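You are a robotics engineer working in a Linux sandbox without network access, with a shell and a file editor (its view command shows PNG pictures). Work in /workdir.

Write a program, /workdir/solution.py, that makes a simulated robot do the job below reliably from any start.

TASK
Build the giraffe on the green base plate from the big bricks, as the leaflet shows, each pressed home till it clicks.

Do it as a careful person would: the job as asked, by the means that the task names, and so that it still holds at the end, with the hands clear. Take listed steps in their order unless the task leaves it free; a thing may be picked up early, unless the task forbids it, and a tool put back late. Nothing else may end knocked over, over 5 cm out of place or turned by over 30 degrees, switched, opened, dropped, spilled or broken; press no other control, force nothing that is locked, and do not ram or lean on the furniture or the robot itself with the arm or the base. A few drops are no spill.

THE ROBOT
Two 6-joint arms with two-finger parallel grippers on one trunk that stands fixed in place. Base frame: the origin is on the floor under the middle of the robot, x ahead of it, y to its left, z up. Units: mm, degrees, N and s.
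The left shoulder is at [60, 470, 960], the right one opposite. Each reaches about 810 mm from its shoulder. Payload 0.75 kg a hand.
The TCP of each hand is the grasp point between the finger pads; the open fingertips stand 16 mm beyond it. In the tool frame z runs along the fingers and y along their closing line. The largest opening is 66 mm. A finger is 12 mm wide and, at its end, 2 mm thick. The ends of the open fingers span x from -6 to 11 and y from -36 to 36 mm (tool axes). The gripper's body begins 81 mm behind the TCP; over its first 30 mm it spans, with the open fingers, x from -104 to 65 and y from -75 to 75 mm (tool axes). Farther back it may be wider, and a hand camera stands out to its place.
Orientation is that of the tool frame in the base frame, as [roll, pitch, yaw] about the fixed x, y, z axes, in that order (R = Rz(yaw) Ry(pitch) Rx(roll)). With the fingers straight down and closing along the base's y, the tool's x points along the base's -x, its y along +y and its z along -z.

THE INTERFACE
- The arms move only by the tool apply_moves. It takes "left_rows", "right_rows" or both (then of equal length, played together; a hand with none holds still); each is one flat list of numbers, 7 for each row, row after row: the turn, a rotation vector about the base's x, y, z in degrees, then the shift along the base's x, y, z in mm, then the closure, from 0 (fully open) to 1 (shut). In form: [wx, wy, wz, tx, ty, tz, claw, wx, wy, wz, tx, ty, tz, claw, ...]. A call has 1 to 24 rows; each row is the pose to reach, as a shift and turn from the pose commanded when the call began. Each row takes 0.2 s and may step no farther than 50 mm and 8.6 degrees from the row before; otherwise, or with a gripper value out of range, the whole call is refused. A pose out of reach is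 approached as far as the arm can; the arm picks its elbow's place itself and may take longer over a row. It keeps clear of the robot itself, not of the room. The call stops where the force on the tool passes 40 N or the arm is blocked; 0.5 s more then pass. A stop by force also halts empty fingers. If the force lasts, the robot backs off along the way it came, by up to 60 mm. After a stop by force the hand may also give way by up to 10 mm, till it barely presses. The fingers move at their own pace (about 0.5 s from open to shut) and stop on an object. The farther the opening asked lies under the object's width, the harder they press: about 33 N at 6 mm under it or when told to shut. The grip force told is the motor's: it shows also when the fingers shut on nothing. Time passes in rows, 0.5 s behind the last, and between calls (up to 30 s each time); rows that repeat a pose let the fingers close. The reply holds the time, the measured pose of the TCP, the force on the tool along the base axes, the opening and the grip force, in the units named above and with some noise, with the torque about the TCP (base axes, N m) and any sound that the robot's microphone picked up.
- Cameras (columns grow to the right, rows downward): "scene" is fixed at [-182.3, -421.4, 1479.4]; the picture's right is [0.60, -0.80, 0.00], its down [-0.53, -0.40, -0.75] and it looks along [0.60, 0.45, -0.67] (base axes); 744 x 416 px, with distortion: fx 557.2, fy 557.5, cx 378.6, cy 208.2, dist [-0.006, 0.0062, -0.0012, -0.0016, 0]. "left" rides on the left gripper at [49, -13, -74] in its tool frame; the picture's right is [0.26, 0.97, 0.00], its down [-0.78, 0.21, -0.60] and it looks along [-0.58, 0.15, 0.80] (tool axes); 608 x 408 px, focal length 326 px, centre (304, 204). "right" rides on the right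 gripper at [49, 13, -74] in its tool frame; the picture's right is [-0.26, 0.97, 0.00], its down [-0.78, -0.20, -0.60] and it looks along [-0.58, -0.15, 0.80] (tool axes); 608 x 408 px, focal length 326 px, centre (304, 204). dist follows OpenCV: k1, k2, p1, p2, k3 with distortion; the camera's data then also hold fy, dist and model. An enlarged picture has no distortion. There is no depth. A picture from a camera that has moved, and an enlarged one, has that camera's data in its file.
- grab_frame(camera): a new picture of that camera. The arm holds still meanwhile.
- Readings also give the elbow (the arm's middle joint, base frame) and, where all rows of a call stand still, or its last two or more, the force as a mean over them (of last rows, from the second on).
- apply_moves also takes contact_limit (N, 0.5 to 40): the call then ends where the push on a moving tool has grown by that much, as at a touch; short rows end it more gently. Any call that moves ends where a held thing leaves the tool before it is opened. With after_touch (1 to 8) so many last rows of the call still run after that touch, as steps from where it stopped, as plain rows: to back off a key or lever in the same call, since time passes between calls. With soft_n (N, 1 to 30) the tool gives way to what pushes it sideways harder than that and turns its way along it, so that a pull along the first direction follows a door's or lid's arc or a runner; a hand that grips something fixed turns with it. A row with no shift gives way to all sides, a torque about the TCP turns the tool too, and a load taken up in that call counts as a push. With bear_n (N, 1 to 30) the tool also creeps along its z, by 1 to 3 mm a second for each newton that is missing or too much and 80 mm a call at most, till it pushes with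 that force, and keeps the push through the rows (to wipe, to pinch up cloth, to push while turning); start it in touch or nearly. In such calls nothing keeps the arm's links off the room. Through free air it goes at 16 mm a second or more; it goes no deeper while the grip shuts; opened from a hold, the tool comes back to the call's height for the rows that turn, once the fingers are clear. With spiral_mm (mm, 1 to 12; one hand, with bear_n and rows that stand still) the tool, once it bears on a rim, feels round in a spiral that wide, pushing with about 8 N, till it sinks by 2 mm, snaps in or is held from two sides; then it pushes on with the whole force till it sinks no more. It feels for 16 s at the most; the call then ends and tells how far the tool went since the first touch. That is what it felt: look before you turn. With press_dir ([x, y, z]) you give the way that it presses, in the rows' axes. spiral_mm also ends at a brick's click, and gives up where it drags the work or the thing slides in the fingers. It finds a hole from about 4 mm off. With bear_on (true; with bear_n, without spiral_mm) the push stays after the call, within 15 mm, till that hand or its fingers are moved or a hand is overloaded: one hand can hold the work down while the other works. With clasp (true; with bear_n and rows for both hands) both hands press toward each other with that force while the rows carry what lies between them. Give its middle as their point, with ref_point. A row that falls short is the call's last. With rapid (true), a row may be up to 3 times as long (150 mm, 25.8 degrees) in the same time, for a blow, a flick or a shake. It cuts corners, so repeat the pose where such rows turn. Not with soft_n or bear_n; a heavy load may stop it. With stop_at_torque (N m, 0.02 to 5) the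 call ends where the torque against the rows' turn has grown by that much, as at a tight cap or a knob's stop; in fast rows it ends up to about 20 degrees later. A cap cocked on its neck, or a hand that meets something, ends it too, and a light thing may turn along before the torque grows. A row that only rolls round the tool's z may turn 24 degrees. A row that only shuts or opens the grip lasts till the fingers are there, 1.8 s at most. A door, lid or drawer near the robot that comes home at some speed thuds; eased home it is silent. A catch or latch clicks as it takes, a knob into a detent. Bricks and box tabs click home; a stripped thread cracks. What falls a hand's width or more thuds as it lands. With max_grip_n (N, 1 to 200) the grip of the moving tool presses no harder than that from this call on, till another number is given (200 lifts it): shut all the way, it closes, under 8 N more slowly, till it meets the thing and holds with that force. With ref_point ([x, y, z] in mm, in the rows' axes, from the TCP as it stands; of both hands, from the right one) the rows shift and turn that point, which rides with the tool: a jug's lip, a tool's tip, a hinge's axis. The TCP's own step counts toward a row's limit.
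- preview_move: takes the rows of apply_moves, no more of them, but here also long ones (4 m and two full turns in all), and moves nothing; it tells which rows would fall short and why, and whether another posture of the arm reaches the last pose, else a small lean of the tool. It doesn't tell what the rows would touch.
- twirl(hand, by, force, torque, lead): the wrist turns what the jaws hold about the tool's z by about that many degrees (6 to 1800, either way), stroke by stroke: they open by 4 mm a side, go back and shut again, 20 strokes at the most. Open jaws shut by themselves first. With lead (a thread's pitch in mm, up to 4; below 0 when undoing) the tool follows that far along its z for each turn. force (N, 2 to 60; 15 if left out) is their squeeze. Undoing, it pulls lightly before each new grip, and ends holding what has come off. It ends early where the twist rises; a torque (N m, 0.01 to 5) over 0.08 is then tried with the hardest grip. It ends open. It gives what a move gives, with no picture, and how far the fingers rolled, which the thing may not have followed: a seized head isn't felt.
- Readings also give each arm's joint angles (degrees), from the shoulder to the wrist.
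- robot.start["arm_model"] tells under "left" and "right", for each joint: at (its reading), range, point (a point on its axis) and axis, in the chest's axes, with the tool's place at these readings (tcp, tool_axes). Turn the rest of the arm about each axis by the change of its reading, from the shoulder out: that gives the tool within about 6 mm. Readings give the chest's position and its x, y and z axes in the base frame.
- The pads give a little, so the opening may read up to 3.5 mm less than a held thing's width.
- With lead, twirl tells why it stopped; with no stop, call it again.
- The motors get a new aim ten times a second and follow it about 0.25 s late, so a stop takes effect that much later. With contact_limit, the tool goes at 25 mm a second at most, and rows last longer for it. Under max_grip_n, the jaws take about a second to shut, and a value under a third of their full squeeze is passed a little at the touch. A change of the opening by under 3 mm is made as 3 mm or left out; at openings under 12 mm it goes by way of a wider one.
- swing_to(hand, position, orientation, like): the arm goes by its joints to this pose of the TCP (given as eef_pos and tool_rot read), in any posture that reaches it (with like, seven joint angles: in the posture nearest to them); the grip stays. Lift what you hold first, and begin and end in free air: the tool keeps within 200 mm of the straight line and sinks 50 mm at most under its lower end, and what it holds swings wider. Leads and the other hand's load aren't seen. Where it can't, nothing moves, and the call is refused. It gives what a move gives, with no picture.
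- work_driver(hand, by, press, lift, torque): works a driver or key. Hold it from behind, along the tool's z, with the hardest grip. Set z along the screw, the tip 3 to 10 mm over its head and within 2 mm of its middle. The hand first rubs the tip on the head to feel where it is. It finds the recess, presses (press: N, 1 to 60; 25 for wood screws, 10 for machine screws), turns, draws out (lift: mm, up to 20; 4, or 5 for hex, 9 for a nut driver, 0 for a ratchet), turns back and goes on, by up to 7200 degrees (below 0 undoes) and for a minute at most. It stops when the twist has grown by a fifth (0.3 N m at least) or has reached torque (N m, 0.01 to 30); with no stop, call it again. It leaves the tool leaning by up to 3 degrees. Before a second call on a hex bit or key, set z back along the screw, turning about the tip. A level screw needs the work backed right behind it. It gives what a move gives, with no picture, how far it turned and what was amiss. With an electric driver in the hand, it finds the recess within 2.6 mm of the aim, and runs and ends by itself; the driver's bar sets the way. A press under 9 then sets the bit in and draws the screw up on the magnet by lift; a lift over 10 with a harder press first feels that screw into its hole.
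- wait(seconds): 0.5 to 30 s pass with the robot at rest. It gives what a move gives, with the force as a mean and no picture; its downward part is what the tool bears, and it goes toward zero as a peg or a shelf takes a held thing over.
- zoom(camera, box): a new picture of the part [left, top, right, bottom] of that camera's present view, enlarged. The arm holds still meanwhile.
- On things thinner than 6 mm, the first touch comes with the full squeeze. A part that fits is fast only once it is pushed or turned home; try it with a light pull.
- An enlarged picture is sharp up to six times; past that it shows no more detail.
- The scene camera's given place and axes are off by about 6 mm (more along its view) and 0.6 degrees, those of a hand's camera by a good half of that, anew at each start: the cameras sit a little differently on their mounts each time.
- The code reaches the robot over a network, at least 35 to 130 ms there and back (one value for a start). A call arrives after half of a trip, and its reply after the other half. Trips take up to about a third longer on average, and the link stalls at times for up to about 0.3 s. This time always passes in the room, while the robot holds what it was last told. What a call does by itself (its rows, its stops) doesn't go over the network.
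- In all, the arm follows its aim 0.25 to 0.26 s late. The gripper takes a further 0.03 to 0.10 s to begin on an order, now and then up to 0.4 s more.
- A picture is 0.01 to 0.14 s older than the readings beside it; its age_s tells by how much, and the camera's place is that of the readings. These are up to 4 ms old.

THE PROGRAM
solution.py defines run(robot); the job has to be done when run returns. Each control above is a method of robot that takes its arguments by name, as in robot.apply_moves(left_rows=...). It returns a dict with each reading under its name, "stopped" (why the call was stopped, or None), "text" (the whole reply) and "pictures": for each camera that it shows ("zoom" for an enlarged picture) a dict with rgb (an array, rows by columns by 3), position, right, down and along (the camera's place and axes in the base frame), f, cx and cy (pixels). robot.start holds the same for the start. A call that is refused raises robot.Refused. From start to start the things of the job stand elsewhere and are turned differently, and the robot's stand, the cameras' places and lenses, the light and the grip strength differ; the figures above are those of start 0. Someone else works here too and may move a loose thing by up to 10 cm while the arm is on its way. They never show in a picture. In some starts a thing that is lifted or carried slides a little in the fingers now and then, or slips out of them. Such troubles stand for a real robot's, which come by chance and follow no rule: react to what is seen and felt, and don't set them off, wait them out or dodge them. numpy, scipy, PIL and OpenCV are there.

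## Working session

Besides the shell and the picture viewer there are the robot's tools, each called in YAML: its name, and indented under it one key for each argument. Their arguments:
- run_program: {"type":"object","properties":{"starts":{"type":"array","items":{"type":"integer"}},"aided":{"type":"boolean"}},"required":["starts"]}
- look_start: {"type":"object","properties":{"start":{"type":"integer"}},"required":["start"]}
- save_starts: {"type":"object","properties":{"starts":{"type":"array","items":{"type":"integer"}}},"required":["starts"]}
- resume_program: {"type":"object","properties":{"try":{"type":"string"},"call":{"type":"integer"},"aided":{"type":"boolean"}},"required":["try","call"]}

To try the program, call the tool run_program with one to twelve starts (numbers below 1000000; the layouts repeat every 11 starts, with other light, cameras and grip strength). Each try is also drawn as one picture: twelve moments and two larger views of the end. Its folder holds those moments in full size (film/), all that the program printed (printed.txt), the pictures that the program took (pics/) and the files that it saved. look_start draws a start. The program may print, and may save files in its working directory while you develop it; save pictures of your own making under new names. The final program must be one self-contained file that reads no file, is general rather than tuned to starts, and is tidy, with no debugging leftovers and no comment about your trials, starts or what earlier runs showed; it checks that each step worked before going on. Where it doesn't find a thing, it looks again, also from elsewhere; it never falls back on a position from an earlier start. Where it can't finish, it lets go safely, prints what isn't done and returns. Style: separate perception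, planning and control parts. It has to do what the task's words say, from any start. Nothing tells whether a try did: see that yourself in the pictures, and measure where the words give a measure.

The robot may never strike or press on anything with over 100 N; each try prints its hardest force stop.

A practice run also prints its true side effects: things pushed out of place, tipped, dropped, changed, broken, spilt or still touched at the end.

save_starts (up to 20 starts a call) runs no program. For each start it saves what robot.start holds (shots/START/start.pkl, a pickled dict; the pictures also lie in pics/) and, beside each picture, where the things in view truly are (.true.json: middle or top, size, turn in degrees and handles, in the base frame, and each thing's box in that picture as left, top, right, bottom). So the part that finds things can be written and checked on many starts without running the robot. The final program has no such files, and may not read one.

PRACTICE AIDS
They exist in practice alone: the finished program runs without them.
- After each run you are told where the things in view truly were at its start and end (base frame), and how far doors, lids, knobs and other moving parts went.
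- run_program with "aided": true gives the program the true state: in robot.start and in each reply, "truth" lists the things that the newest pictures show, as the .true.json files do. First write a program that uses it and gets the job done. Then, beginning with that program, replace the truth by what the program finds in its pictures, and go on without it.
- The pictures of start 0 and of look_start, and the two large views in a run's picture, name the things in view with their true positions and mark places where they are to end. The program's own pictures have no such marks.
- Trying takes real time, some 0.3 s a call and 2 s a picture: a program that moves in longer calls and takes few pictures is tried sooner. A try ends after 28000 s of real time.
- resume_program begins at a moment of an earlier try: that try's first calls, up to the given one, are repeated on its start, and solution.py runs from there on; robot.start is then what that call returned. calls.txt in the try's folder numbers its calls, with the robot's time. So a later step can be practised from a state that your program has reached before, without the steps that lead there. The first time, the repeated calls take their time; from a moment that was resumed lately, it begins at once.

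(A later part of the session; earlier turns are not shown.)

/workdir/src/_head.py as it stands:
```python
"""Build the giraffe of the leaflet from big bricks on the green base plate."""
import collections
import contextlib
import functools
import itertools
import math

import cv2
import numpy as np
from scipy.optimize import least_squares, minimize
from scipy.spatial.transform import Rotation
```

```bash
cd /workdir && for s in 36 46; do echo "--- $s"; grep -B7 -A14 "not where it was" runs/025_start$s/out.txt | grep -v "route" | cut -c1-140 | head -22; done; echo; grep "inspect\|BUILT" runs/025_start45/out.txt | cut -c1-100
```

```text
--- 36
[102]   gap 30.4 32.5
[104]   in hand 0.88 [ 3.3  -0.32 22.66] moved [ 0.   -0.33 -0.19  0.16 -0.07 -0.17]
[104] SEAT brown 2x2 brick right 0.0
[106]   in hand 0.79 [ 3.26 -0.45 22.75] moved [-0.03 -0.12  0.09 -0.07  0.06 -0.15]
[106]   offset? 20 [0.03 0.07 0.74] 1.75
[106]   base fit 0.6620809831927137
[106] PRINT Step 1: the base plate is not where it was.
[109] SEARCH ['green base plate'] right [414.78  24.27 727.38]
[112]   offset? 6 [0.83 0.85 0.86] 0.0
[112]   tracked yellow 2x3 brick True 0.89 0.8 [550.68  40.47  97.89] err [-0.32 -1.53] -0.1
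[113] examine green [430.  31.] [('se plate', 0.92, 1.2)]
[113]   offset? 48 [0.86 0.86 0.86] 0.0
[113]   entered green base plate 0.4 [423.98  31.55  76.82] err [ 0.98 -1.45] -0.2 
[113] SET DOWN brown 2x2 brick [316.56  25.7    0.  ] 0 lean 0
[116]   in hand 0.86 [ 3.41 -0.41 22.72] moved [ 0.14  0.04 -0.03  0.18 -0.09  0.17]
[118]   down miss [ 3.13 -4.09  0.25 -0.26  0.06 -0.54]
[124]   offset? 43 [0.69 0.71 0.71] 0.0
--- 46
[85]   grasp miss [-0.41  0.21 -0.99  0.1   0.08 -0.28]
[86]   gap 30.4 32.5
[88]   in hand 0.82 [ 2.69  0.21 22.99] moved [-0.6   0.26 -0.61 -0.16 -0.27  0.16]
[88] SEAT brown 2x2 brick left 0.0
[90]   in hand 0.77 [ 2.78  0.25 22.91] moved [ 0.09  0.04 -0.08  0.02  0.15 -0.11]
[90]   base fit 0.504609490238574
[90] PRINT Step 1: the base plate is not where it was.
[93] SEARCH ['green base plate'] left [404.01 108.21 728.58]
[96]   offset? 2 [0.75 0.82] 0.0
[96]   tracked brown 2x2 plate True 0.85 0.8 [466.89 245.53  29.6 ] err [7.89 3.53] 0.6
[97]   offset? 4 [0.86 0.86 0.87] 0.0
[97]   tracked yellow 2x2 brick True 0.91 0.5 [572.16 137.03   2.12] err [9.16 3.03] 0.1
[98] examine green [418. 105.] [('se plate', 0.89, 1.17)]
[98]   offset? 48 [0.8  0.81 0.81] 0.0
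[98]   entered green base plate 0.3 [415.05 103.49 126.62] err [9.05 2.49] 0.6 
[98] SEAT brown 2x2 brick left 180.0
[100]   in hand 0.74 [ 2.49  0.16 22.99] moved [-0.29 -0.09  0.08 -0.06  0.07 -0.  ]
[100]   offset? 12 [0.71 0.77 0.77] 0.0
[100]   base 0.80 s 0.4 [416.36 103.35 126.69]

[108]   inspect 0.77 [-0.02 -0.03  0.09] 0.17
[108] BUILT brown 2x2 brick 1
[151]   inspect 0.79 [ 0.01 -0.07 -0.16] 0.03
[151] BUILT brown 2x2 brick 1
[178]   inspect 0.87 [-0.02 -0.05 -0.13] 0.0
[178] BUILT yellow 2x2 brick 1
[262]   inspect 0.86 [ 0.19  0.16 -0.13] 0.08
[262] BUILT yellow 2x2 brick 1
[293]   inspect 0.88 [ 0.03  0.22 -0.05] -0.04
[293] BUILT yellow 2x6 brick 1
[346]   inspect 0.84 [-0.17 -0.01 -0.4 ] -0.26
[346] BUILT orange sloped brick 1
[372]   inspect 0.88 [ 0.17 -0.01 -0.17] 0.03
[372] BUILT orange 2x2 brick 1
[421]   inspect 0.86 [ 0.09 -0.1  -0.17] -0.09
[421] BUILT yellow 2x2 brick 1
[462]   inspect 0.87 [ 0.35 -0.05 -0.46] -0.41
[462] BUILT orange 2x2 brick 1
[539]   inspect 0.84 [-0.09 -0.28  0.09] 0.36
[539] BUILT yellow 2x3 brick 1
[562]   inspect 0.84 [ 0.03 -0.11  0.1 ] 0.21
[562] BUILT brown 2x2 plate 1
```

```bash
cd /workdir && ls && wc -l src/*.py && cat make.py && cat exp.py && cat x_slip.py
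```

```text
__pycache__
cases_016.pkl
dbg.py
devlib.py
drops.py
e1.py
e2.py
e3.py
e4.py
ed.py
exp.py
exp_place1.py
grab.py
load.py
make.py
mont.py
offl.py
pic.py
pics
rd.py
replay.py
runs
shots
show.sh
sim0.py
solution.py
src
st2.py
st3.py
start0
stats.py
t1.py
t10.py
t11.py
t12.py
t13.py
t14.py
t15.py
t16.py
t17.py
t18.py
t19.py
t2.py
t20.py
t21.py
t22.py
t23.py
t24.py
t25.py
t26.py
t27.py
t28.py
t29.py
t3.py
t30.py
t31.py
t32.py
t33.py
t4.py
t40.py
t41.py
t42.py
t43.py
t44.py
t45.py
t46.py
t5.py
t6.py
t7.py
t8.py
t9.py
vis0.py
x_drop.py
x_settle.py
x_slip.py
    13 src/_head.py
    92 src/a_geom.py
   136 src/b_shape.py
   209 src/c_fit.py
   157 src/d_find.py
    88 src/f_kin.py
    91 src/g_map.py
   126 src/h_eye.py
   251 src/i_scout.py
   361 src/j_plan.py
   157 src/k_arm.py
   305 src/m_work.py
   235 src/n_job.py
  2221 total
import glob,sys,re
def source(debug):
    parts=[open(f).read().strip('\n') for f in ['/workdir/src/_head.py']+sorted(glob.glob('/workdir/src/[a-z]_*.py'))]
    s='\n\n\n'.join(parts)+'\n'
    if debug: return s+'\n\n'+open('/workdir/dbg.py').read()
    return ''.join(l for l in s.splitlines(True) if not l.rstrip().endswith('#dbg'))
if __name__=='__main__': open('/workdir/solution.py','w').write(source('final' not in sys.argv))
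import sys,make
open('/workdir/solution.py','w').write(make.source(True)+'\n'+open(sys.argv[1]).read())
_move=Hands.move
_X={'rng':None,'carries':0,'at':None}
def _slipping_move(self,hand,T):
    arm=self.arms[hand]
    if _X['rng'] is None:
        _X['rng']=np.random.default_rng(int(abs(self.link.robot.start['left_eef_pos'][0]*1000+self.link.robot.start['right_eef_pos'][1]*10)))
        _X['at']=set(_X['rng'].choice(np.arange(1,13),2,replace=False).tolist())
    if self.site.load and self.site.load.hand==hand:
        _X['carries']+=1
        if _X['carries'] in _X['at']:
            way=self.planner.route(hand,arm.pose,T,arm.gap)
            qs=[arm.joints]+way
            L=np.cumsum([0]+[norm((arm.chain.forward(a)-arm.chain.forward(b))[:3,3])+1e-6 for a,b in zip(qs,qs[1:])])
            s=L[-1]*_X['rng'].uniform(0.1,1.0); i=int(np.searchsorted(L,s))
            q=qs[i-1]+(qs[i]-qs[i-1])*(s-L[i-1])/(L[i]-L[i-1])
            arm.follow(qs[1:i]+[q])
            print('INJECT drop',self.site.load.shape.name,'at',arm.pose[:3,3].round(),'of',round(s),round(L[-1]))
            arm.grip(arm.gap+12); arm.grip(0)
            raise Mishap('held thing left the tool')
    _move(self,hand,T)
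Hands.move=_slipping_move
```

```bash
cd /workdir && cat src/_head.py src/a_geom.py src/b_shape.py
```

```text
"""Build the giraffe of the leaflet from big bricks on the green base plate."""
import collections
import contextlib
import functools
import itertools
import math

import cv2
import numpy as np
from scipy.optimize import least_squares, minimize
from scipy.spatial.transform import Rotation


# ---------------------------------------------------------------- geometry

def frame(R=None, p=None):
    T = np.eye(4)
    if R is not None:
        T[:3, :3] = R
    if p is not None:
        T[:3, 3] = p
    return T


def inverse(T):
    return frame(T[:3, :3].T, -T[:3, :3].T @ T[:3, 3])


def rotation(vector):
    return Rotation.from_rotvec(vector, degrees=True).as_matrix()


def rotvec(R):
    return Rotation.from_matrix(R).as_rotvec(degrees=True)


def level(x, y, z, yaw=0.0):
    """An upright frame at a place, turned about the vertical."""
    return frame(rotation([0, 0, yaw]), [x, y, z])


def turning(start, end):
    """The least turn that takes one direction to another."""
    return Rotation.align_vectors([end], [start])[0].as_matrix()


def carry(T, points):
    return np.asarray(points, float) @ T[:3, :3].T + T[:3, 3]


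def nudge(T, step):
    """Shift a frame by step[:3] and turn it about its own origin by step[3:]."""
    return frame(rotation(step[3:]) @ T[:3, :3], T[:3, 3] + step[:3])


def shifted(T, shift):
    return frame(T[:3, :3], T[:3, 3] + shift)


def raised(T, height):
    return shifted(T, [0, 0, height])


def backed(T, length):
    """A pose of the tool drawn back along its fingers."""
    return shifted(T, -length * T[:3, 2])


def pointing_down(yaw, lean=0.0):
    """The tool's turn for fingers that point down, leaning toward the heading yaw, which its camera also faces."""
    return frame(rotation([0, 0, yaw]) @ rotation([0, 180 - lean, 0]))


def difference(A, B):
    """The step that takes frame B to frame A."""
    return np.concatenate([A[:3, 3] - B[:3, 3], rotvec(A[:3, :3] @ B[:3, :3].T)])


def wrap(angle, period=360.0):
    return (angle + period / 2) % period - period / 2


def heading(vector):
    return math.degrees(math.atan2(vector[1], vector[0]))


def towards(angle):
    return np.array([math.cos(math.radians(angle)), math.sin(math.radians(angle)), 0.0])


def arc(cosine):
    return math.degrees(math.acos(np.clip(cosine, -1, 1)))


def tilt_of(T):
    return arc(T[2, 2])


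def excess(value, limit):
    return max(0.0, value - limit)


def norm(vector):
    return float(np.linalg.norm(vector))

# ---------------------------------------------------------------- the parts

PITCH = 16.0
BRICK_HEIGHT = 19.2
PLATE_HEIGHT = 6.4
STUD_HEIGHT = 4.4
STUD_RADIUS = 4.6
STUD_BORE = 2.87
TUBE_RADII = (4.75, 6.45)
WALL = 2.95
SIDE_PLAY = 0.45
SLOPE_TOE = 6.6


class Shape:
    """A building part: origin in the middle of its foot, x along its length."""

    def __init__(self, name, colour, length, width, height, sloped=False):
        self.name, self.colour, self.height, self.sloped = name, colour, height, sloped
        a, b = (length * PITCH - SIDE_PLAY) / 2, (width * PITCH - SIDE_PLAY) / 2
        self.half = np.array([a, b])
        self.size = np.array([2 * a, 2 * b, height + STUD_HEIGHT])
        self.middle = np.array([0, 0, self.size[2] / 2])
        self.radius = math.hypot(a, b)
        self.period = 360.0 if sloped else 90.0 if length == width else 180.0
        xs, ys = ((np.arange(count) - (count - 1) / 2) * PITCH for count in (length, width))
        self.studs = np.array(list(itertools.product(xs[int(sloped):], ys)))
        profile = [(-a, 0), (a, 0), (a, height)]
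        profile += [(0, height), (-a, SLOPE_TOE)] if sloped else [(-a, height)]
        self.corners = np.array([(x, y, z) for x, z in profile for y in (-b, b)], float)
        planes, edges = [[0, 1, 0, b], [0, -1, 0, b]], []
        for (x0, z0), (x1, z1) in zip(profile, profile[1:] + profile[:1]):
            normal = np.array([z1 - z0, 0, x0 - x1]) / math.hypot(x1 - x0, z1 - z0)
            planes.append([*normal, normal @ [x0, 0, z0]])
            edges += [((x0, -b, z0), (x0, b, z0))] + [((x0, y, z0), (x1, y, z1)) for y in (-b, b)]
        self.planes = np.array(planes)
        top = self.size[2]
        rings = [[(*stud, top, STUD_RADIUS), (*stud, top, STUD_BORE), (*stud, height, STUD_RADIUS)] for stud in self.studs]
        if width == 2:
            rings += [[(x - PITCH / 2, 0, 0, radius) for radius in TUBE_RADII] for x in xs[1:]]
            hollow = [(x * (a - WALL), y * (b - WALL), 0) for x, y in ((1, 1), (-1, 1), (-1, -1), (1, -1))]
            edges += zip(hollow, hollow[1:] + hollow[:1])
        self._sample(rings, edges)
        rim = np.array([towards(angle)[:2] for angle in range(0, 360, 45)]) * STUD_RADIUS
        tops = (self.studs[:, None] + rim[None]).reshape(-1, 2)
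        self.hull = np.vstack([self.corners, np.c_[tops, np.full(len(tops), top)]])
        self.foot = np.array([(x, y, 0) for x in np.linspace(-a, a, length + 1) for y in np.linspace(-b, b, width + 1)])

    def _sample(self, rings, edges):
        """Points along all rims and edges; each stud, tube and piece of edge is one group."""
        points, tangents, groups = [], [], []
        for number, circles in enumerate(rings):
            for (*centre, radius), angle in itertools.product(circles, (np.arange(16) + 0.5) * 22.5):
                points.append(radius * towards(angle) + centre)
                tangents.append(towards(angle + 90))
                groups.append(number)
        number = len(rings)
        for start, end in edges:
            start, end = np.array(start, float), np.array(end, float)
            pieces = max(1, round(norm(end - start) / PITCH))
            count = max(4, round(norm(end - start) / pieces))
            for i in range(pieces * count):
                points.append(start + (i + 0.5) / (pieces * count) * (end - start))
                tangents.append((end - start) / norm(end - start))
                groups.append(number + i // count)
            number += pieces
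        self.points, self.tangents, self.groups = np.array(points), np.array(tangents), np.array(groups)
        self.on_ring = self.groups < len(rings)

    def attitudes(self):
        """The different ways for it to lie on a face or to lean on an edge, as turns from upright."""
        faces = self.planes[:, :3]
        downs = [*faces, *(1.7 * a + b for a, b in itertools.permutations(faces, 2) if abs(a @ b) < 0.1)]
        return [turning(down, (0, 0, -1)) for down in downs
                if self.sloped or down[:2].min() >= 0 and (self.period > 90 or down[0] >= down[1])]

    def face_toward(self, direction):
        """The normal of the face that lies that way from its middle, and how near the next face comes to that (0 to 1)."""
        normals, offsets = self.planes[:, :3], self.planes[:, 3]
        nearness = normals @ direction / (offsets - normals[:, 2] * self.height / 2)
        second, first = np.argsort(nearness)[-2:]
        return normals[first], nearness[second] / nearness[first]

    def distance(self, points):
        """How far points of its own frame lie from the box round it (below zero inside)."""
        beyond = np.abs(points - self.middle) - self.size / 2
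        return np.linalg.norm(beyond.clip(0), axis=-1) + beyond.max(-1).clip(None, 0)

    def hides(self, points, eye, margin=-0.04, studs=True):
        """Which points (own frame) lie behind this part as seen from the eye."""
        rays = eye - points
        room = self.planes[:, 3] + margin - points @ self.planes[:, :3].T
        rate = rays @ self.planes[:, :3].T
        reach = room / np.where(np.abs(rate) < 1e-9, 1e-9, rate)
        hidden = np.where(rate < 0, reach, 0).max(1).clip(0) < np.where(rate >= 0, reach, 1).min(1).clip(None, 1)
        if studs:
            rise = np.where(np.abs(rays[:, 2]) < 1e-9, 1e-9, rays[:, 2])
            ends = (np.array([[self.height], [self.height + STUD_HEIGHT + margin]]) - points[:, 2]) / rise
            low, high = ends.min(0).clip(0), ends.max(0)
            open_ = np.nonzero((high > low) & ~hidden)[0]
            if len(open_):
                offset, ray = self.studs[None] - points[open_, None, :2], rays[open_, None, :2]
                along = ((offset * ray).sum(2) / ((ray * ray).sum(2) + 1e-12)).clip(low[open_, None], high[open_, None])
                miss = ((offset - along[..., None] * ray) ** 2).sum(2)
                hidden[open_] = (miss < (STUD_RADIUS + margin) ** 2).any(1)
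        return hidden


def clearance(points, solids):
    """How near some points come to solids, given as (shape, pose) pairs."""
    return min((float(shape.distance(carry(inverse(T), points)).min()) for shape, T in solids), default=100.0)


BASE = Shape("green base plate", "green", 8, 6, PLATE_HEIGHT)
BROWN = Shape("brown 2x2 brick", "brown", 2, 2, BRICK_HEIGHT)
YELLOW = Shape("yellow 2x2 brick", "yellow", 2, 2, BRICK_HEIGHT)
ORANGE = Shape("orange 2x2 brick", "orange", 2, 2, BRICK_HEIGHT)
BODY = Shape("yellow 2x6 brick", "yellow", 6, 2, BRICK_HEIGHT)
HEAD = Shape("yellow 2x3 brick", "yellow", 3, 2, BRICK_HEIGHT)
RUMP = Shape("orange sloped brick", "orange", 2, 2, BRICK_HEIGHT, sloped=True)
CAP = Shape("brown 2x2 plate", "brown", 2, 2, PLATE_HEIGHT)
SHAPES = (BASE, BROWN, YELLOW, ORANGE, BODY, HEAD, RUMP, CAP)
COLOURS = ("green", "yellow", "orange", "brown")

Step = collections.namedtuple("Step", "shape slot spots")


def step_at(shape, x, layer, spots=(0,)):
    """A part's place on the base plate, and the spots of its top over what carries it."""
    return Step(shape, level(x, 0, PLATE_HEIGHT + layer * BRICK_HEIGHT), [(spot, 0, shape.height) for spot in spots])


LEAFLET = (step_at(BROWN, -32, 0), step_at(BROWN, 32, 0), step_at(YELLOW, -32, 1), step_at(YELLOW, 32, 1),
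           step_at(BODY, 0, 2, (-32, 32)), step_at(RUMP, -32, 3, (6,)), step_at(ORANGE, 32, 3), step_at(YELLOW, 32, 4),
           step_at(ORANGE, 32, 5), step_at(HEAD, 40, 6, (-8,)), step_at(CAP, 32, 7))
```

```bash
cd /workdir && cat src/j_plan.py
```

```text
# ---------------------------------------------------------------- planning: grasps, places and ways

OPENING = 66.0
FINGER_PLAY = 14.0
TALLEST_THING = 240.0
SAFE_OVERHANG = 52.0
LEANS = (0, 15, 24, 32, 40)
BOX_TURNS = Rotation.create_group("O").as_matrix().round()
HOVER = 45.0
SHOULDER_LIMIT = 66.0
GRIP_HEIGHT = 8.0
STRAIGHTEST_ELBOW = 28.0
STRAIGHTEST_WRIST = 15.0

Grasp = collections.namedtuple("Grasp", "cost hand turn hold key")
Seating = collections.namedtuple("Seating", "cost turn key")
Rake = collections.namedtuple("Rake", "hand touch shift")


@functools.lru_cache(None)
def hand_points(hand, gap):
    """Points on the outside of a gripper in its tool's frame: fingers, rail, cameras and wrist."""
    points = []
    for back in (0, 6, 12, 20, 30, 42, 56, 70):
        xs = np.linspace(max(-0.9 - 0.35 * back, -22), min(9 + 0.2 * back, 24), 3)
        ys = gap / 2 + np.array([0, 2 + min(0.445 * back, 26)])
        points += itertools.product(xs, [*ys, *-ys], [TIP_DEPTH - back])
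    side = -13 if hand == "left" else 13
    points += itertools.product((-28, 3, 34), np.linspace(-75, 75, 9), (-75, -105))
    points += itertools.product((42, 62), (side - 11, side + 11), (-64, -86))
    points += itertools.product(np.linspace(-104, -44, 4), (-26, 0, 26), (-81, -111, -140))
    points += itertools.product((-35, 0, 35), (-35, 0, 35), (-130, -160, -190, -220))
    return np.array(points, float)


def upright_tool(shape, turn=0.0):
    """The tool's pose in a part's frame when it holds the part from straight above."""
    return level(0, 0, TIP_DEPTH + (GRIP_HEIGHT if shape.height == BRICK_HEIGHT else 1.5)) @ pointing_down(turn)


def open_gap(shape, hold):
    """The fingers' opening with which a part is taken or let go."""
    return shape.size[np.abs(hold[1, :3]).argmax()] + FINGER_PLAY


@functools.lru_cache(None)
def holds(shape, box, leans):
    """The ways for the fingers to lie on a part whose upright axes are BOX_TURNS[box]: (turn, lean, pose in the tool)."""
    R, found = BOX_TURNS[box], []
    height, standing = np.abs(R[:, 2]) @ shape.size, R[2, 2] > 0
    core = (np.array([7.0, 0.0, 4.0]) - shape.middle) @ R * (shape.sloped and not standing)
    for turn, lean in itertools.product((0, 90, 180, 270), leans):
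        tool, along = pointing_down(turn, lean), towards(turn)
        lowest = carry(tool, [(9, 0, TIP_DEPTH), (-0.9, 0, TIP_DEPTH)])[:, 2].min()
        tips = 1.5 if height < BRICK_HEIGHT else max(4.0 if lean else GRIP_HEIGHT, height - 24)
        pad = carry(tool, (PAD_MIDDLE, 0, TIP_DEPTH - 5))
        tool[:3, 3] = along * ((core - pad) @ along) + [0, 0, tips - lowest - height / 2]
        hold = inverse(frame(R, shape.middle) @ tool)
        if open_gap(shape, hold) <= OPENING and not (shape.sloped and abs(hold[1, 0]) > 0.5 and not R[1, 2]):
            found.append((turn, lean, hold))
    return found


def releases(hand, shape, hold):
    """The poses over a level frame on the table in which a held part can be let go, each with a cost, best first.
    If it cannot be set down upright, it is tipped as far as can be and left to fall on its nearest face."""
    points = hand_points(hand, round(open_gap(shape, hold)))
    margins, points, found = np.where(points[:, 2] < -10, 9.0, 0.5), carry(inverse(hold), points), []
    ups = [pointing_down(0, lean)[2, :3] @ rotation([roll, 0, 0]) @ hold[:3, :3]
           for lean in range(-40, 73, 8) for roll in (0, -25, 25, -45, 45, -62, 62)]
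    for up in [np.array([0.0, 0.0, 1.0])] + ups:
        rest, (face, doubt) = lying(shape, turning(up, (0, 0, 1)), np.zeros(3), 0.0), shape.face_toward(-up)
        drop, lean = excess((margins - carry(rest, points)[:, 2]).max(), 0), arc(-hold[2, :3] @ up)
        if drop < 25 and lean < 76:
            cost = 2 * arc(-face[2]) + 100 * doubt ** 2 + 0.3 * arc(-face @ up) + 3 * drop + 0.5 * lean + 30 * abs(hold[1, :3] @ up)
            found.append((cost, raised(rest, drop)))
        if up[2] == 1 and drop < 6 and lean < 50:
            break
    return sorted(found, key=lambda entry: entry[0])


class Planner:
    """Decides which hand takes what, how, and by which way. Nothing is known of the room beside the parts, so the
    grippers are kept as far as can be over the ground between the parts."""

    def __init__(self, site):
        self.site, self.world, self.chains = site, site.world, site.world.chains
        self.failures, self.shift_plan, self.tried_places = collections.Counter(), None, []

    def joints(self, hand, T, reserve=0.0):
        """The joints' readings at a true pose, or None if it is not well within reach."""
        chain = self.chains[hand]
        q = chain.solve(T)
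        if q is None:
            return None
        q = q - self.world.offsets(hand)
        inside = (q > chain.limits[:, 0] + 8).all() and (q < chain.limits[:, 1] - [8, 0, 8, 8, 8, 8]).all()
        return q if inside and q[4] > STRAIGHTEST_WRIST and q[1] < SHOULDER_LIMIT - reserve and q[2] > STRAIGHTEST_ELBOW + reserve else None

    def bearing(self, hand, place):
        return heading(place - self.chains[hand].shoulder)

    def overhang(self, points):
        """How far the points that are low enough to meet something lie outside the known ground."""
        low = points[points[:, 2] < self.world.table + TALLEST_THING]
        return self.site.beyond(low) if len(low) else 0.0

    def risk(self, hand, T, gap, solids, least=1.5):
        """A cost for the gripper's standing at a pose, or None where it would touch something."""
        own = hand_points(hand, round(gap))
        points = carry(T, own)
        room = clearance(points, solids)
        if room < least or (points[:, 2] < self.world.table + np.where(own[:, 2] < -10, 6, 0)).any():
            return None
        return 8 * excess(8, room) + 2 * excess(self.overhang(points), SAFE_OVERHANG)

    def can_come(self, hand, T, gap, solids):
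        """Whether a hand can come to a pose along its fingers and leave it upward."""
        return (self.joints(hand, raised(T, HOVER)) is not None and (T[2, 2] < -0.99 or self.joints(
            hand, backed(T, HOVER)) is not None and self.risk(hand, backed(T, HOVER), gap, solids) is not None))

    def grasps(self, hand, shape, pose, solids, upright=False, reserve=0.0):
        """The ways for a hand to take a part; upright ones only if it is to be built in."""
        if norm(pose[:2, 3] - self.chains[hand].shoulder[:2]) > (610 if upright else 730):
            return
        box = int(np.argmax(BOX_TURNS[:, :, 2] @ pose[2, :3] + 0.001 * BOX_TURNS.trace(axis1=1, axis2=2)))
        for turn, lean, hold in holds(shape, box, (0,) if upright else LEANS if tilt_of(pose) < 5 else range(-40, 41, 10)):
            T, gap = pose @ inverse(hold), open_gap(shape, hold)
            if upright and turn % 180 and shape.period > 90 or self.joints(hand, T, reserve) is None:
                continue
            risk = self.risk(hand, T, gap, solids, 1.5 + 1.6 * reserve)
            if risk is not None and self.can_come(hand, T, gap, solids):
                key = (hand, shape, *np.round(T[:2, 3] / 15), round(T[0, 0]), round(T[1, 0]), lean)
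                yield Grasp(risk + 180 - tilt_of(T) + 10 * (gap > 50) + 60 * self.failures[key], hand, turn, hold, key)

    def all_grasps(self, shape, pose, solids, reserve=0.0):
        return [grasp for hand in self.chains for grasp in self.grasps(hand, shape, pose, solids, reserve=reserve)]

    def seating(self, hand, step, hold, base, reserve=0.0):
        """The best way of pressing a held part onto its place, or None. An overhang toward the camera would hide the place."""
        earlier = LEAFLET[:[other is step for other in LEAFLET].index(True)]
        solids = [(BASE, base)] + [(other.shape, base @ other.slot) for other in earlier]
        found = []
        for turn in np.arange(0, 360, step.shape.period):
            T = base @ step.slot @ level(0, 0, 0, turn) @ inverse(hold)
            q = self.joints(hand, T, reserve)
            if q is None or tilt_of(T) < 168 or self.joints(hand, raised(T, 28)) is None:
                continue
            risk = self.risk(hand, T, open_gap(step.shape, hold), solids, 0.3)
            if risk is not None and (step.shape.period == 90 or abs(hold[1, 1]) > 0.8):
                camera_side = base[:3, :2].T @ T[:3, 0]
                key, hiding = (hand, len(earlier), *camera_side.round()), excess(-np.mean(step.spots, 0)[0] * camera_side[0], 0)
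                cost = risk + 0.05 * abs(q[5]) + 2 * excess(40, q[2]) + 5 * hiding + 60 * self.failures[key]
                found.append(Seating(cost, turn, key))
        return min(found, default=None)

    def builders(self, step, base, reserve=1.8):
        """The (hand, turn) of the upright grasps with which a step's place can be reached."""
        turns = np.arange(0, step.shape.period, 180)
        ways = [(hand, turn) for hand in self.chains for turn in turns
                if self.seating(hand, step, inverse(upright_tool(step.shape, turn)), base, reserve)]
        return [(hand, turn + more) for hand, turn in ways for more in np.arange(0, 360, step.shape.period)]

    def finished(self, base, count=len(LEAFLET)):
        """The solids that the steps still to come, up to a count, will add."""
        return [(step.shape, base @ step.slot) for step in LEAFLET[len(self.site.built):count]]

    def direct_grasps(self, shape, pose, solids, builders, reserve=0.0):
        return [grasp for hand in dict(builders) for grasp in self.grasps(hand, shape, pose, solids, True, reserve)
                if (hand, grasp.turn) in builders]

    def moves_needed(self, shape, pose, solids, builders, reserve=0.0):
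        """How often a part at a pose has to be set down before it can be built in (3: no hand can take it), and a cost."""
        for count in range(3):
            hands = [hand for hand in self.chains if (hand in dict(builders)) == (count == 1)]
            grasps = ([grasp for hand in hands for grasp in self.grasps(hand, shape, pose, solids, reserve=reserve)] if count
                      else self.direct_grasps(shape, pose, solids, builders, reserve))
            if grasps:
                return count, min(grasp.cost for grasp in grasps)
        return 3, 0.0

    def free_places(self, shape, start, solids, builders):
        """Points of the table where there is room for a part, with a cost each, best first."""
        ground = self.site.footprints
        front = np.c_[np.full(len(ground), ground[:, 0].min()), ground[:, 1].clip(None, ground[:, 1].max() - 120)]
        ground = cv2.convexHull(np.vstack([ground, front]).astype(np.float32))[:, 0].astype(float)
        grid = np.array(list(itertools.product(*(np.arange(low, high, 12.0) for low, high in zip(ground.min(0), ground.max(0))))))
        grid = np.c_[grid, np.full(len(grid), self.world.table)][outside(ground, grid) < -18]
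        room = np.min([s.distance(carry(inverse(T), grid + [0, 0, 2])) for s, T in solids], 0) - shape.half[1]
        reach = np.min([np.linalg.norm((grid - self.chains[h].shoulder)[:, :2], axis=1) for h in dict(builders) or self.chains], 0)
        cost = 0.15 * np.linalg.norm(grid - start, axis=1) + 3 * (35 - room).clip(0) + 2 * (reach - 565).clip(0)
        cost += sum(100 * (np.linalg.norm((grid - place)[:, :2], axis=1) < 18) for place in self.tried_places)
        return [(cost[i], grid[i]) for i in np.argsort(cost) if room[i] > 14]

    def resting_place(self, hand, shape, hold, rest, places, solids, builders, worst):
        """The cost and pose for letting a part go where it then needs the fewest moves, worst at the most."""
        tool, gap, best = rest @ inverse(hold), open_gap(shape, hold), (math.inf, None)
        span = 600 + 200 * math.sin(math.radians(tilt_of(tool)))
        for cost, place in [entry for entry in places if norm((entry[1] - self.chains[hand].shoulder)[:2]) < span][:250]:
            if cost > best[0]:
                break
            for swing in (0, -30, 30, -60, 60, -90, 90, -135, 135, 180):
                pose = level(*place, self.bearing(hand, place) + swing - heading(tool[:3, 2] - tool[:3, 0]))
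                T = pose @ tool
                risk = None if self.joints(hand, T, 0.5) is None else self.risk(hand, T, gap, solids, 4.0)
                if (risk is None or cost + 0.5 * risk > best[0] or not self.can_come(hand, T, gap, solids)
                        or clearance(carry(pose @ rest, shape.points[::6]), solids) < 12):
                    continue
                moves, effort = self.moves_needed(shape, pose, solids, builders)
                total = cost + 0.5 * risk + 0.5 * effort + 400 * moves + 0.1 * abs(swing)
                if moves <= worst and total < best[0]:
                    total += 150 * (self.moves_needed(shape, pose, solids, builders, 1.5)[0] > moves)
                    best = min(best, (total, pose @ rest), key=lambda entry: entry[0])
        return best

    def putting(self, hand, shape, hold, start, solids, builders, worst=3):
        """The cost and pose for putting a held part back on the table, the best of a few ways to let it go."""
        places, found = self.free_places(shape, start, solids, builders), []
        for cost, rest in releases(hand, shape, hold)[:12]:
            more, pose = self.resting_place(hand, shape, hold, rest, places, solids, builders, worst)
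            found += [(cost + more, pose)] * (pose is not None)
            if len(found) == 4:
                break
        return min(found, key=lambda entry: entry[0], default=(math.inf, None))

    def moving_grasp(self, part, solids, builders, worst):
        """The grasp by which a part on the table comes to a place that leaves the fewest moves, or None."""
        pose, shape = self.world.pose(part), part.shape
        grasps = sorted(self.all_grasps(shape, pose, self.site.solids(but=part)), key=lambda grasp: grasp.cost)

        def cost(grasp, allowed):
            return grasp.cost + self.putting(grasp.hand, shape, grasp.hold, pose[:3, 3], solids + [(shape, pose)], builders, allowed)[0]

        if part.fallen is None:
            return next((grasp for allowed in range(worst + 1) for grasp in grasps if cost(grasp, allowed) < math.inf), None)
        grasps.sort(key=lambda grasp: grasp.cost + min([math.inf] + [c for c, _ in releases(grasp.hand, shape, grasp.hold)]))
        costs = [(cost(grasp, 3), grasp) for grasp in grasps[:5]]
        return min((entry for entry in costs if entry[0] < math.inf), key=lambda entry: entry[0], default=(0, None))[1]

    def gets_shut_in(self, part):
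        """Whether no hand can take a part once the next one is built in, so that it had better be moved now."""
        site, pose = self.site, self.world.pose(part)
        next_one = self.finished(self.world.pose(site.base), len(site.built) + 1)

        def is_free(solids):
            return any(any(self.grasps(hand, part.shape, pose, solids, reserve=0.5)) for hand in self.chains)

        return not is_free(site.solids(but=part) + next_one) and (
            is_free(site.solids(but=part)) or not is_free(site.solids_of(site.base) + next_one))

    def stance(self, step, hand, tool):
        """A hand and its pose over a step's place, as near as can be to the hand and the tool's pose given."""
        place = self.world.pose(self.site.base) @ step.slot
        poses = [(other, place @ upright_tool(step.shape, turn)) for other in self.chains for turn in (0, 90, 180, 270)]
        poses = [(other, T) for other, T in poses if self.joints(other, T) is not None
                 and self.joints(other, raised(T, 28)) is not None and (step.shape.period == 90 or abs(T[:3, 0] @ place[:3, 0]) > 0.9)]
        return min(poses, key=lambda entry: 200 * (entry[0] != hand) + norm(difference(entry[1], tool)[3:]), default=None)

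    def base_shift(self):
        """The least shift of the base plate that brings all places within reach, with the parts in its way."""
        base, steps = self.world.pose(self.site.base), LEAFLET[len(self.site.built):]
        if all(self.builders(step, base, 1.8 if self.site.built else 4.0) for step in steps):
            return np.zeros(3), []
        if self.shift_plan and norm(difference(base, self.shift_plan[0])) < 5:
            return self.shift_plan[1], self.in_way(self.shift_plan[1])
        best = math.inf, np.zeros(3)
        for hand, swing in itertools.product(self.chains, (0, -25, 25, -50, 50)):
            for length in np.arange(8, min(best[0], 260), 8):
                shift = -length * towards(self.bearing(hand, base[:3, 3]) + swing)
                goal = shifted(base, shift)
                if all(self.builders(step, goal, 5.5) for step in steps):
                    cost = length + 25 * len(self.in_way(shift)) + 3 * excess(self.overhang(carry(goal, BASE.foot)), 25)
                    best = min(best, (cost, shift), key=lambda entry: entry[0])
                    break
        self.shift_plan = base, best[1]
        return best[1], self.in_way(best[1])

    def in_way(self, shift):
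        return [part for part in self.site.loose
                if clearance(carry(self.world.pose(part), part.shape.foot) + [0, 0, 2], self.swept(shift)) < 7]

    def swept(self, shift):
        base = self.world.pose(self.site.base)
        return [(BASE, shifted(base, share * shift)) for share in (0.33, 0.67, 1.0)]

    def pulls(self, part):
        """The shifts by which a brick can be drawn over free table toward a shoulder, with a cost each."""
        pose, shape, solids = self.world.pose(part), part.shape, self.site.solids(but=part)
        points, later = carry(pose, shape.points[::6]), solids + self.finished(self.world.pose(self.site.base))
        room = min(3.0, clearance(points, solids) - 1)
        for hand, swing, length in itertools.product(self.chains, (0, -35, 35, -70, 70), (30, 55, 80)):
            pull = -length * towards(self.bearing(hand, pose[:3, 3]) + swing)
            way = np.vstack([points + share * pull for share in (0.25, 0.5, 0.75, 1.0)])
            if clearance(way, solids) > room and self.site.beyond(way) < max(10, self.site.beyond(points)):
                shut_in = not self.all_grasps(shape, shifted(pose, pull), later, 2.0)
                yield 0.5 * length + 0.3 * abs(swing) + 200 * shut_in, pull

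    def rake(self, part, shift=None):
        """How shut fingertips on its top can draw a part over the table: by a shift, or else to where it can be taken."""
        pose, shape, best = self.world.pose(part), part.shape, (math.inf, None)
        lanes = itertools.product((-48, -16, 16, 48), (-32, 32)) if shape is BASE else [(6 * shape.sloped, 0)]
        spots = [carry(pose, (x, y, shape.height)) for x, y in lanes]
        if tilt_of(pose) > 5:
            spots = [np.append(carry(pose, shape.middle)[:2], carry(pose, shape.corners)[:, 2].max())]
        loose = self.site.solids(but=part)
        solids, pulls = loose + self.site.solids_of(part)[1:], list(self.pulls(part)) if shift is None else [(0.0, shift)]
        for spot, hand, lean, swing in itertools.product(spots, self.chains, (*LEANS, 46), (0, -35, 35)):
            tool = pointing_down(self.bearing(hand, spot) + swing, lean)
            tool[:3, 3] = spot - carry(tool, (PAD_MIDDLE + 2.5 * (lean > 0), 0, TIP_DEPTH))
            tool[2, 3] += spot[2] - carry(tool, (9, 0, TIP_DEPTH))[2]
            risk = None if any(self.joints(hand, raised(tool, z)) is None for z in (-3, 30)) else self.risk(hand, tool, 0, solids, 5.0)
            for cost, pull in pulls if risk is not None else ():
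                cost += risk + lean + 0.2 * abs(swing) + 0.5 * abs(np.cross(spot - pose[:3, 3], pull)[2]) / norm(pull)
                if cost < best[0] and self.joints(hand, shifted(tool, pull)) is not None and all(
                        self.risk(hand, shifted(tool, share * pull), 0, loose, 4.0) is not None for share in (0.33, 0.67, 1.0)):
                    best = cost, Rake(hand, tool, pull)
        return best[1]

    def viewpoint(self, hand, place, height, swing=0.0):
        """A safe pose, about this high over the table, that shows a place clear of the fingers and their load."""
        mount = self.world.mount(hand)
        ray = mount[:3, :3] @ [-math.copysign(0.45, mount[1, 3]) * bool(self.site.load), -0.33, 1.0]
        for lean, yaw in itertools.product((0, 15, 30, 42), (swing, swing + self.bearing(hand, place))):
            T = pointing_down(yaw, lean)
            eye, down = carry(T, mount[:3, 3]), T[:3, :3] @ ray
            T[:3, 3] = np.append(place[:2], self.world.table) - eye + down * (height + eye[2]) / down[2]
            if self.joints(hand, T, 2.0) is not None and self.risk(hand, T, OPENING, self.site.solids(), 20.0) == 0:
                return T
        return None

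    def route(self, hand, start, goal, gap):
        """Joint angles to pass from one pose to another, as low as is clear of everything."""
        chain, offsets, load, solids = self.chains[hand], self.world.offsets(hand), self.site.load, self.site.solids()
        points = hand_points(hand, round(gap))
        if load and load.hand == hand:
            points = np.vstack([points, carry(load.hold, load.shape.foot), carry(load.hold, load.shape.corners)])
        ends = [carry(T, points) for T in (start, goal)]
        room = min(15.0, *(clearance(end, solids) - 1 for end in ends))
        floor = min(self.world.table + 25, *(end[:, 2].min() - 1 for end in ends))
        overhang = max(SAFE_OVERHANG, *map(self.overhang, ends)) + 3
        middle = self.site.footprints.mean(0) if len(self.site.footprints) else goal[:2, 3]
        lowest, best = min(start[2, 3], goal[2, 3]), (math.inf, None)
        for lift, inward in itertools.product((0, 20, 45, 75, 110, 150, 200, 260), (0, 50, 100)):
            if lift + inward > best[0]:
                continue
            first, last = (raised(T, max(0, lowest + lift - T[2, 3])) for T in (start, goal))
            vias = [first, last]
            if inward:
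                vias[1:1] = [shifted(T, inward * towards(heading(middle - T[:2, 3]))) for T in (first, last)]
            way = [chain.solve(T) for T in (start, *vias, goal)]
            if any(q is None for q in way) or max(q[1] for q in way) > max(SHOULDER_LIMIT + 2, way[0][1], way[-1][1]):
                continue
            passed = [carry(chain.forward(a + share * (b - a)), points) for a, b in zip(way, way[1:])
                      for share in np.linspace(0, 1, 2 + int(np.abs(b - a) @ [0.5, 0.5, 0.4, 0.2, 0.2, 0.1]))]
            passed = np.vstack(passed)
            cost = (lift + inward + 60 * (excess(room, clearance(passed, solids)) + excess(floor, passed[:, 2].min()))
                    + 15 * excess(self.overhang(passed), overhang))
            best = min(best, (cost, [q - offsets for q in way[1:]]), key=lambda entry: entry[0])
        log("  route", hand, best[0] // 1)  #dbg
        return best[1]
```

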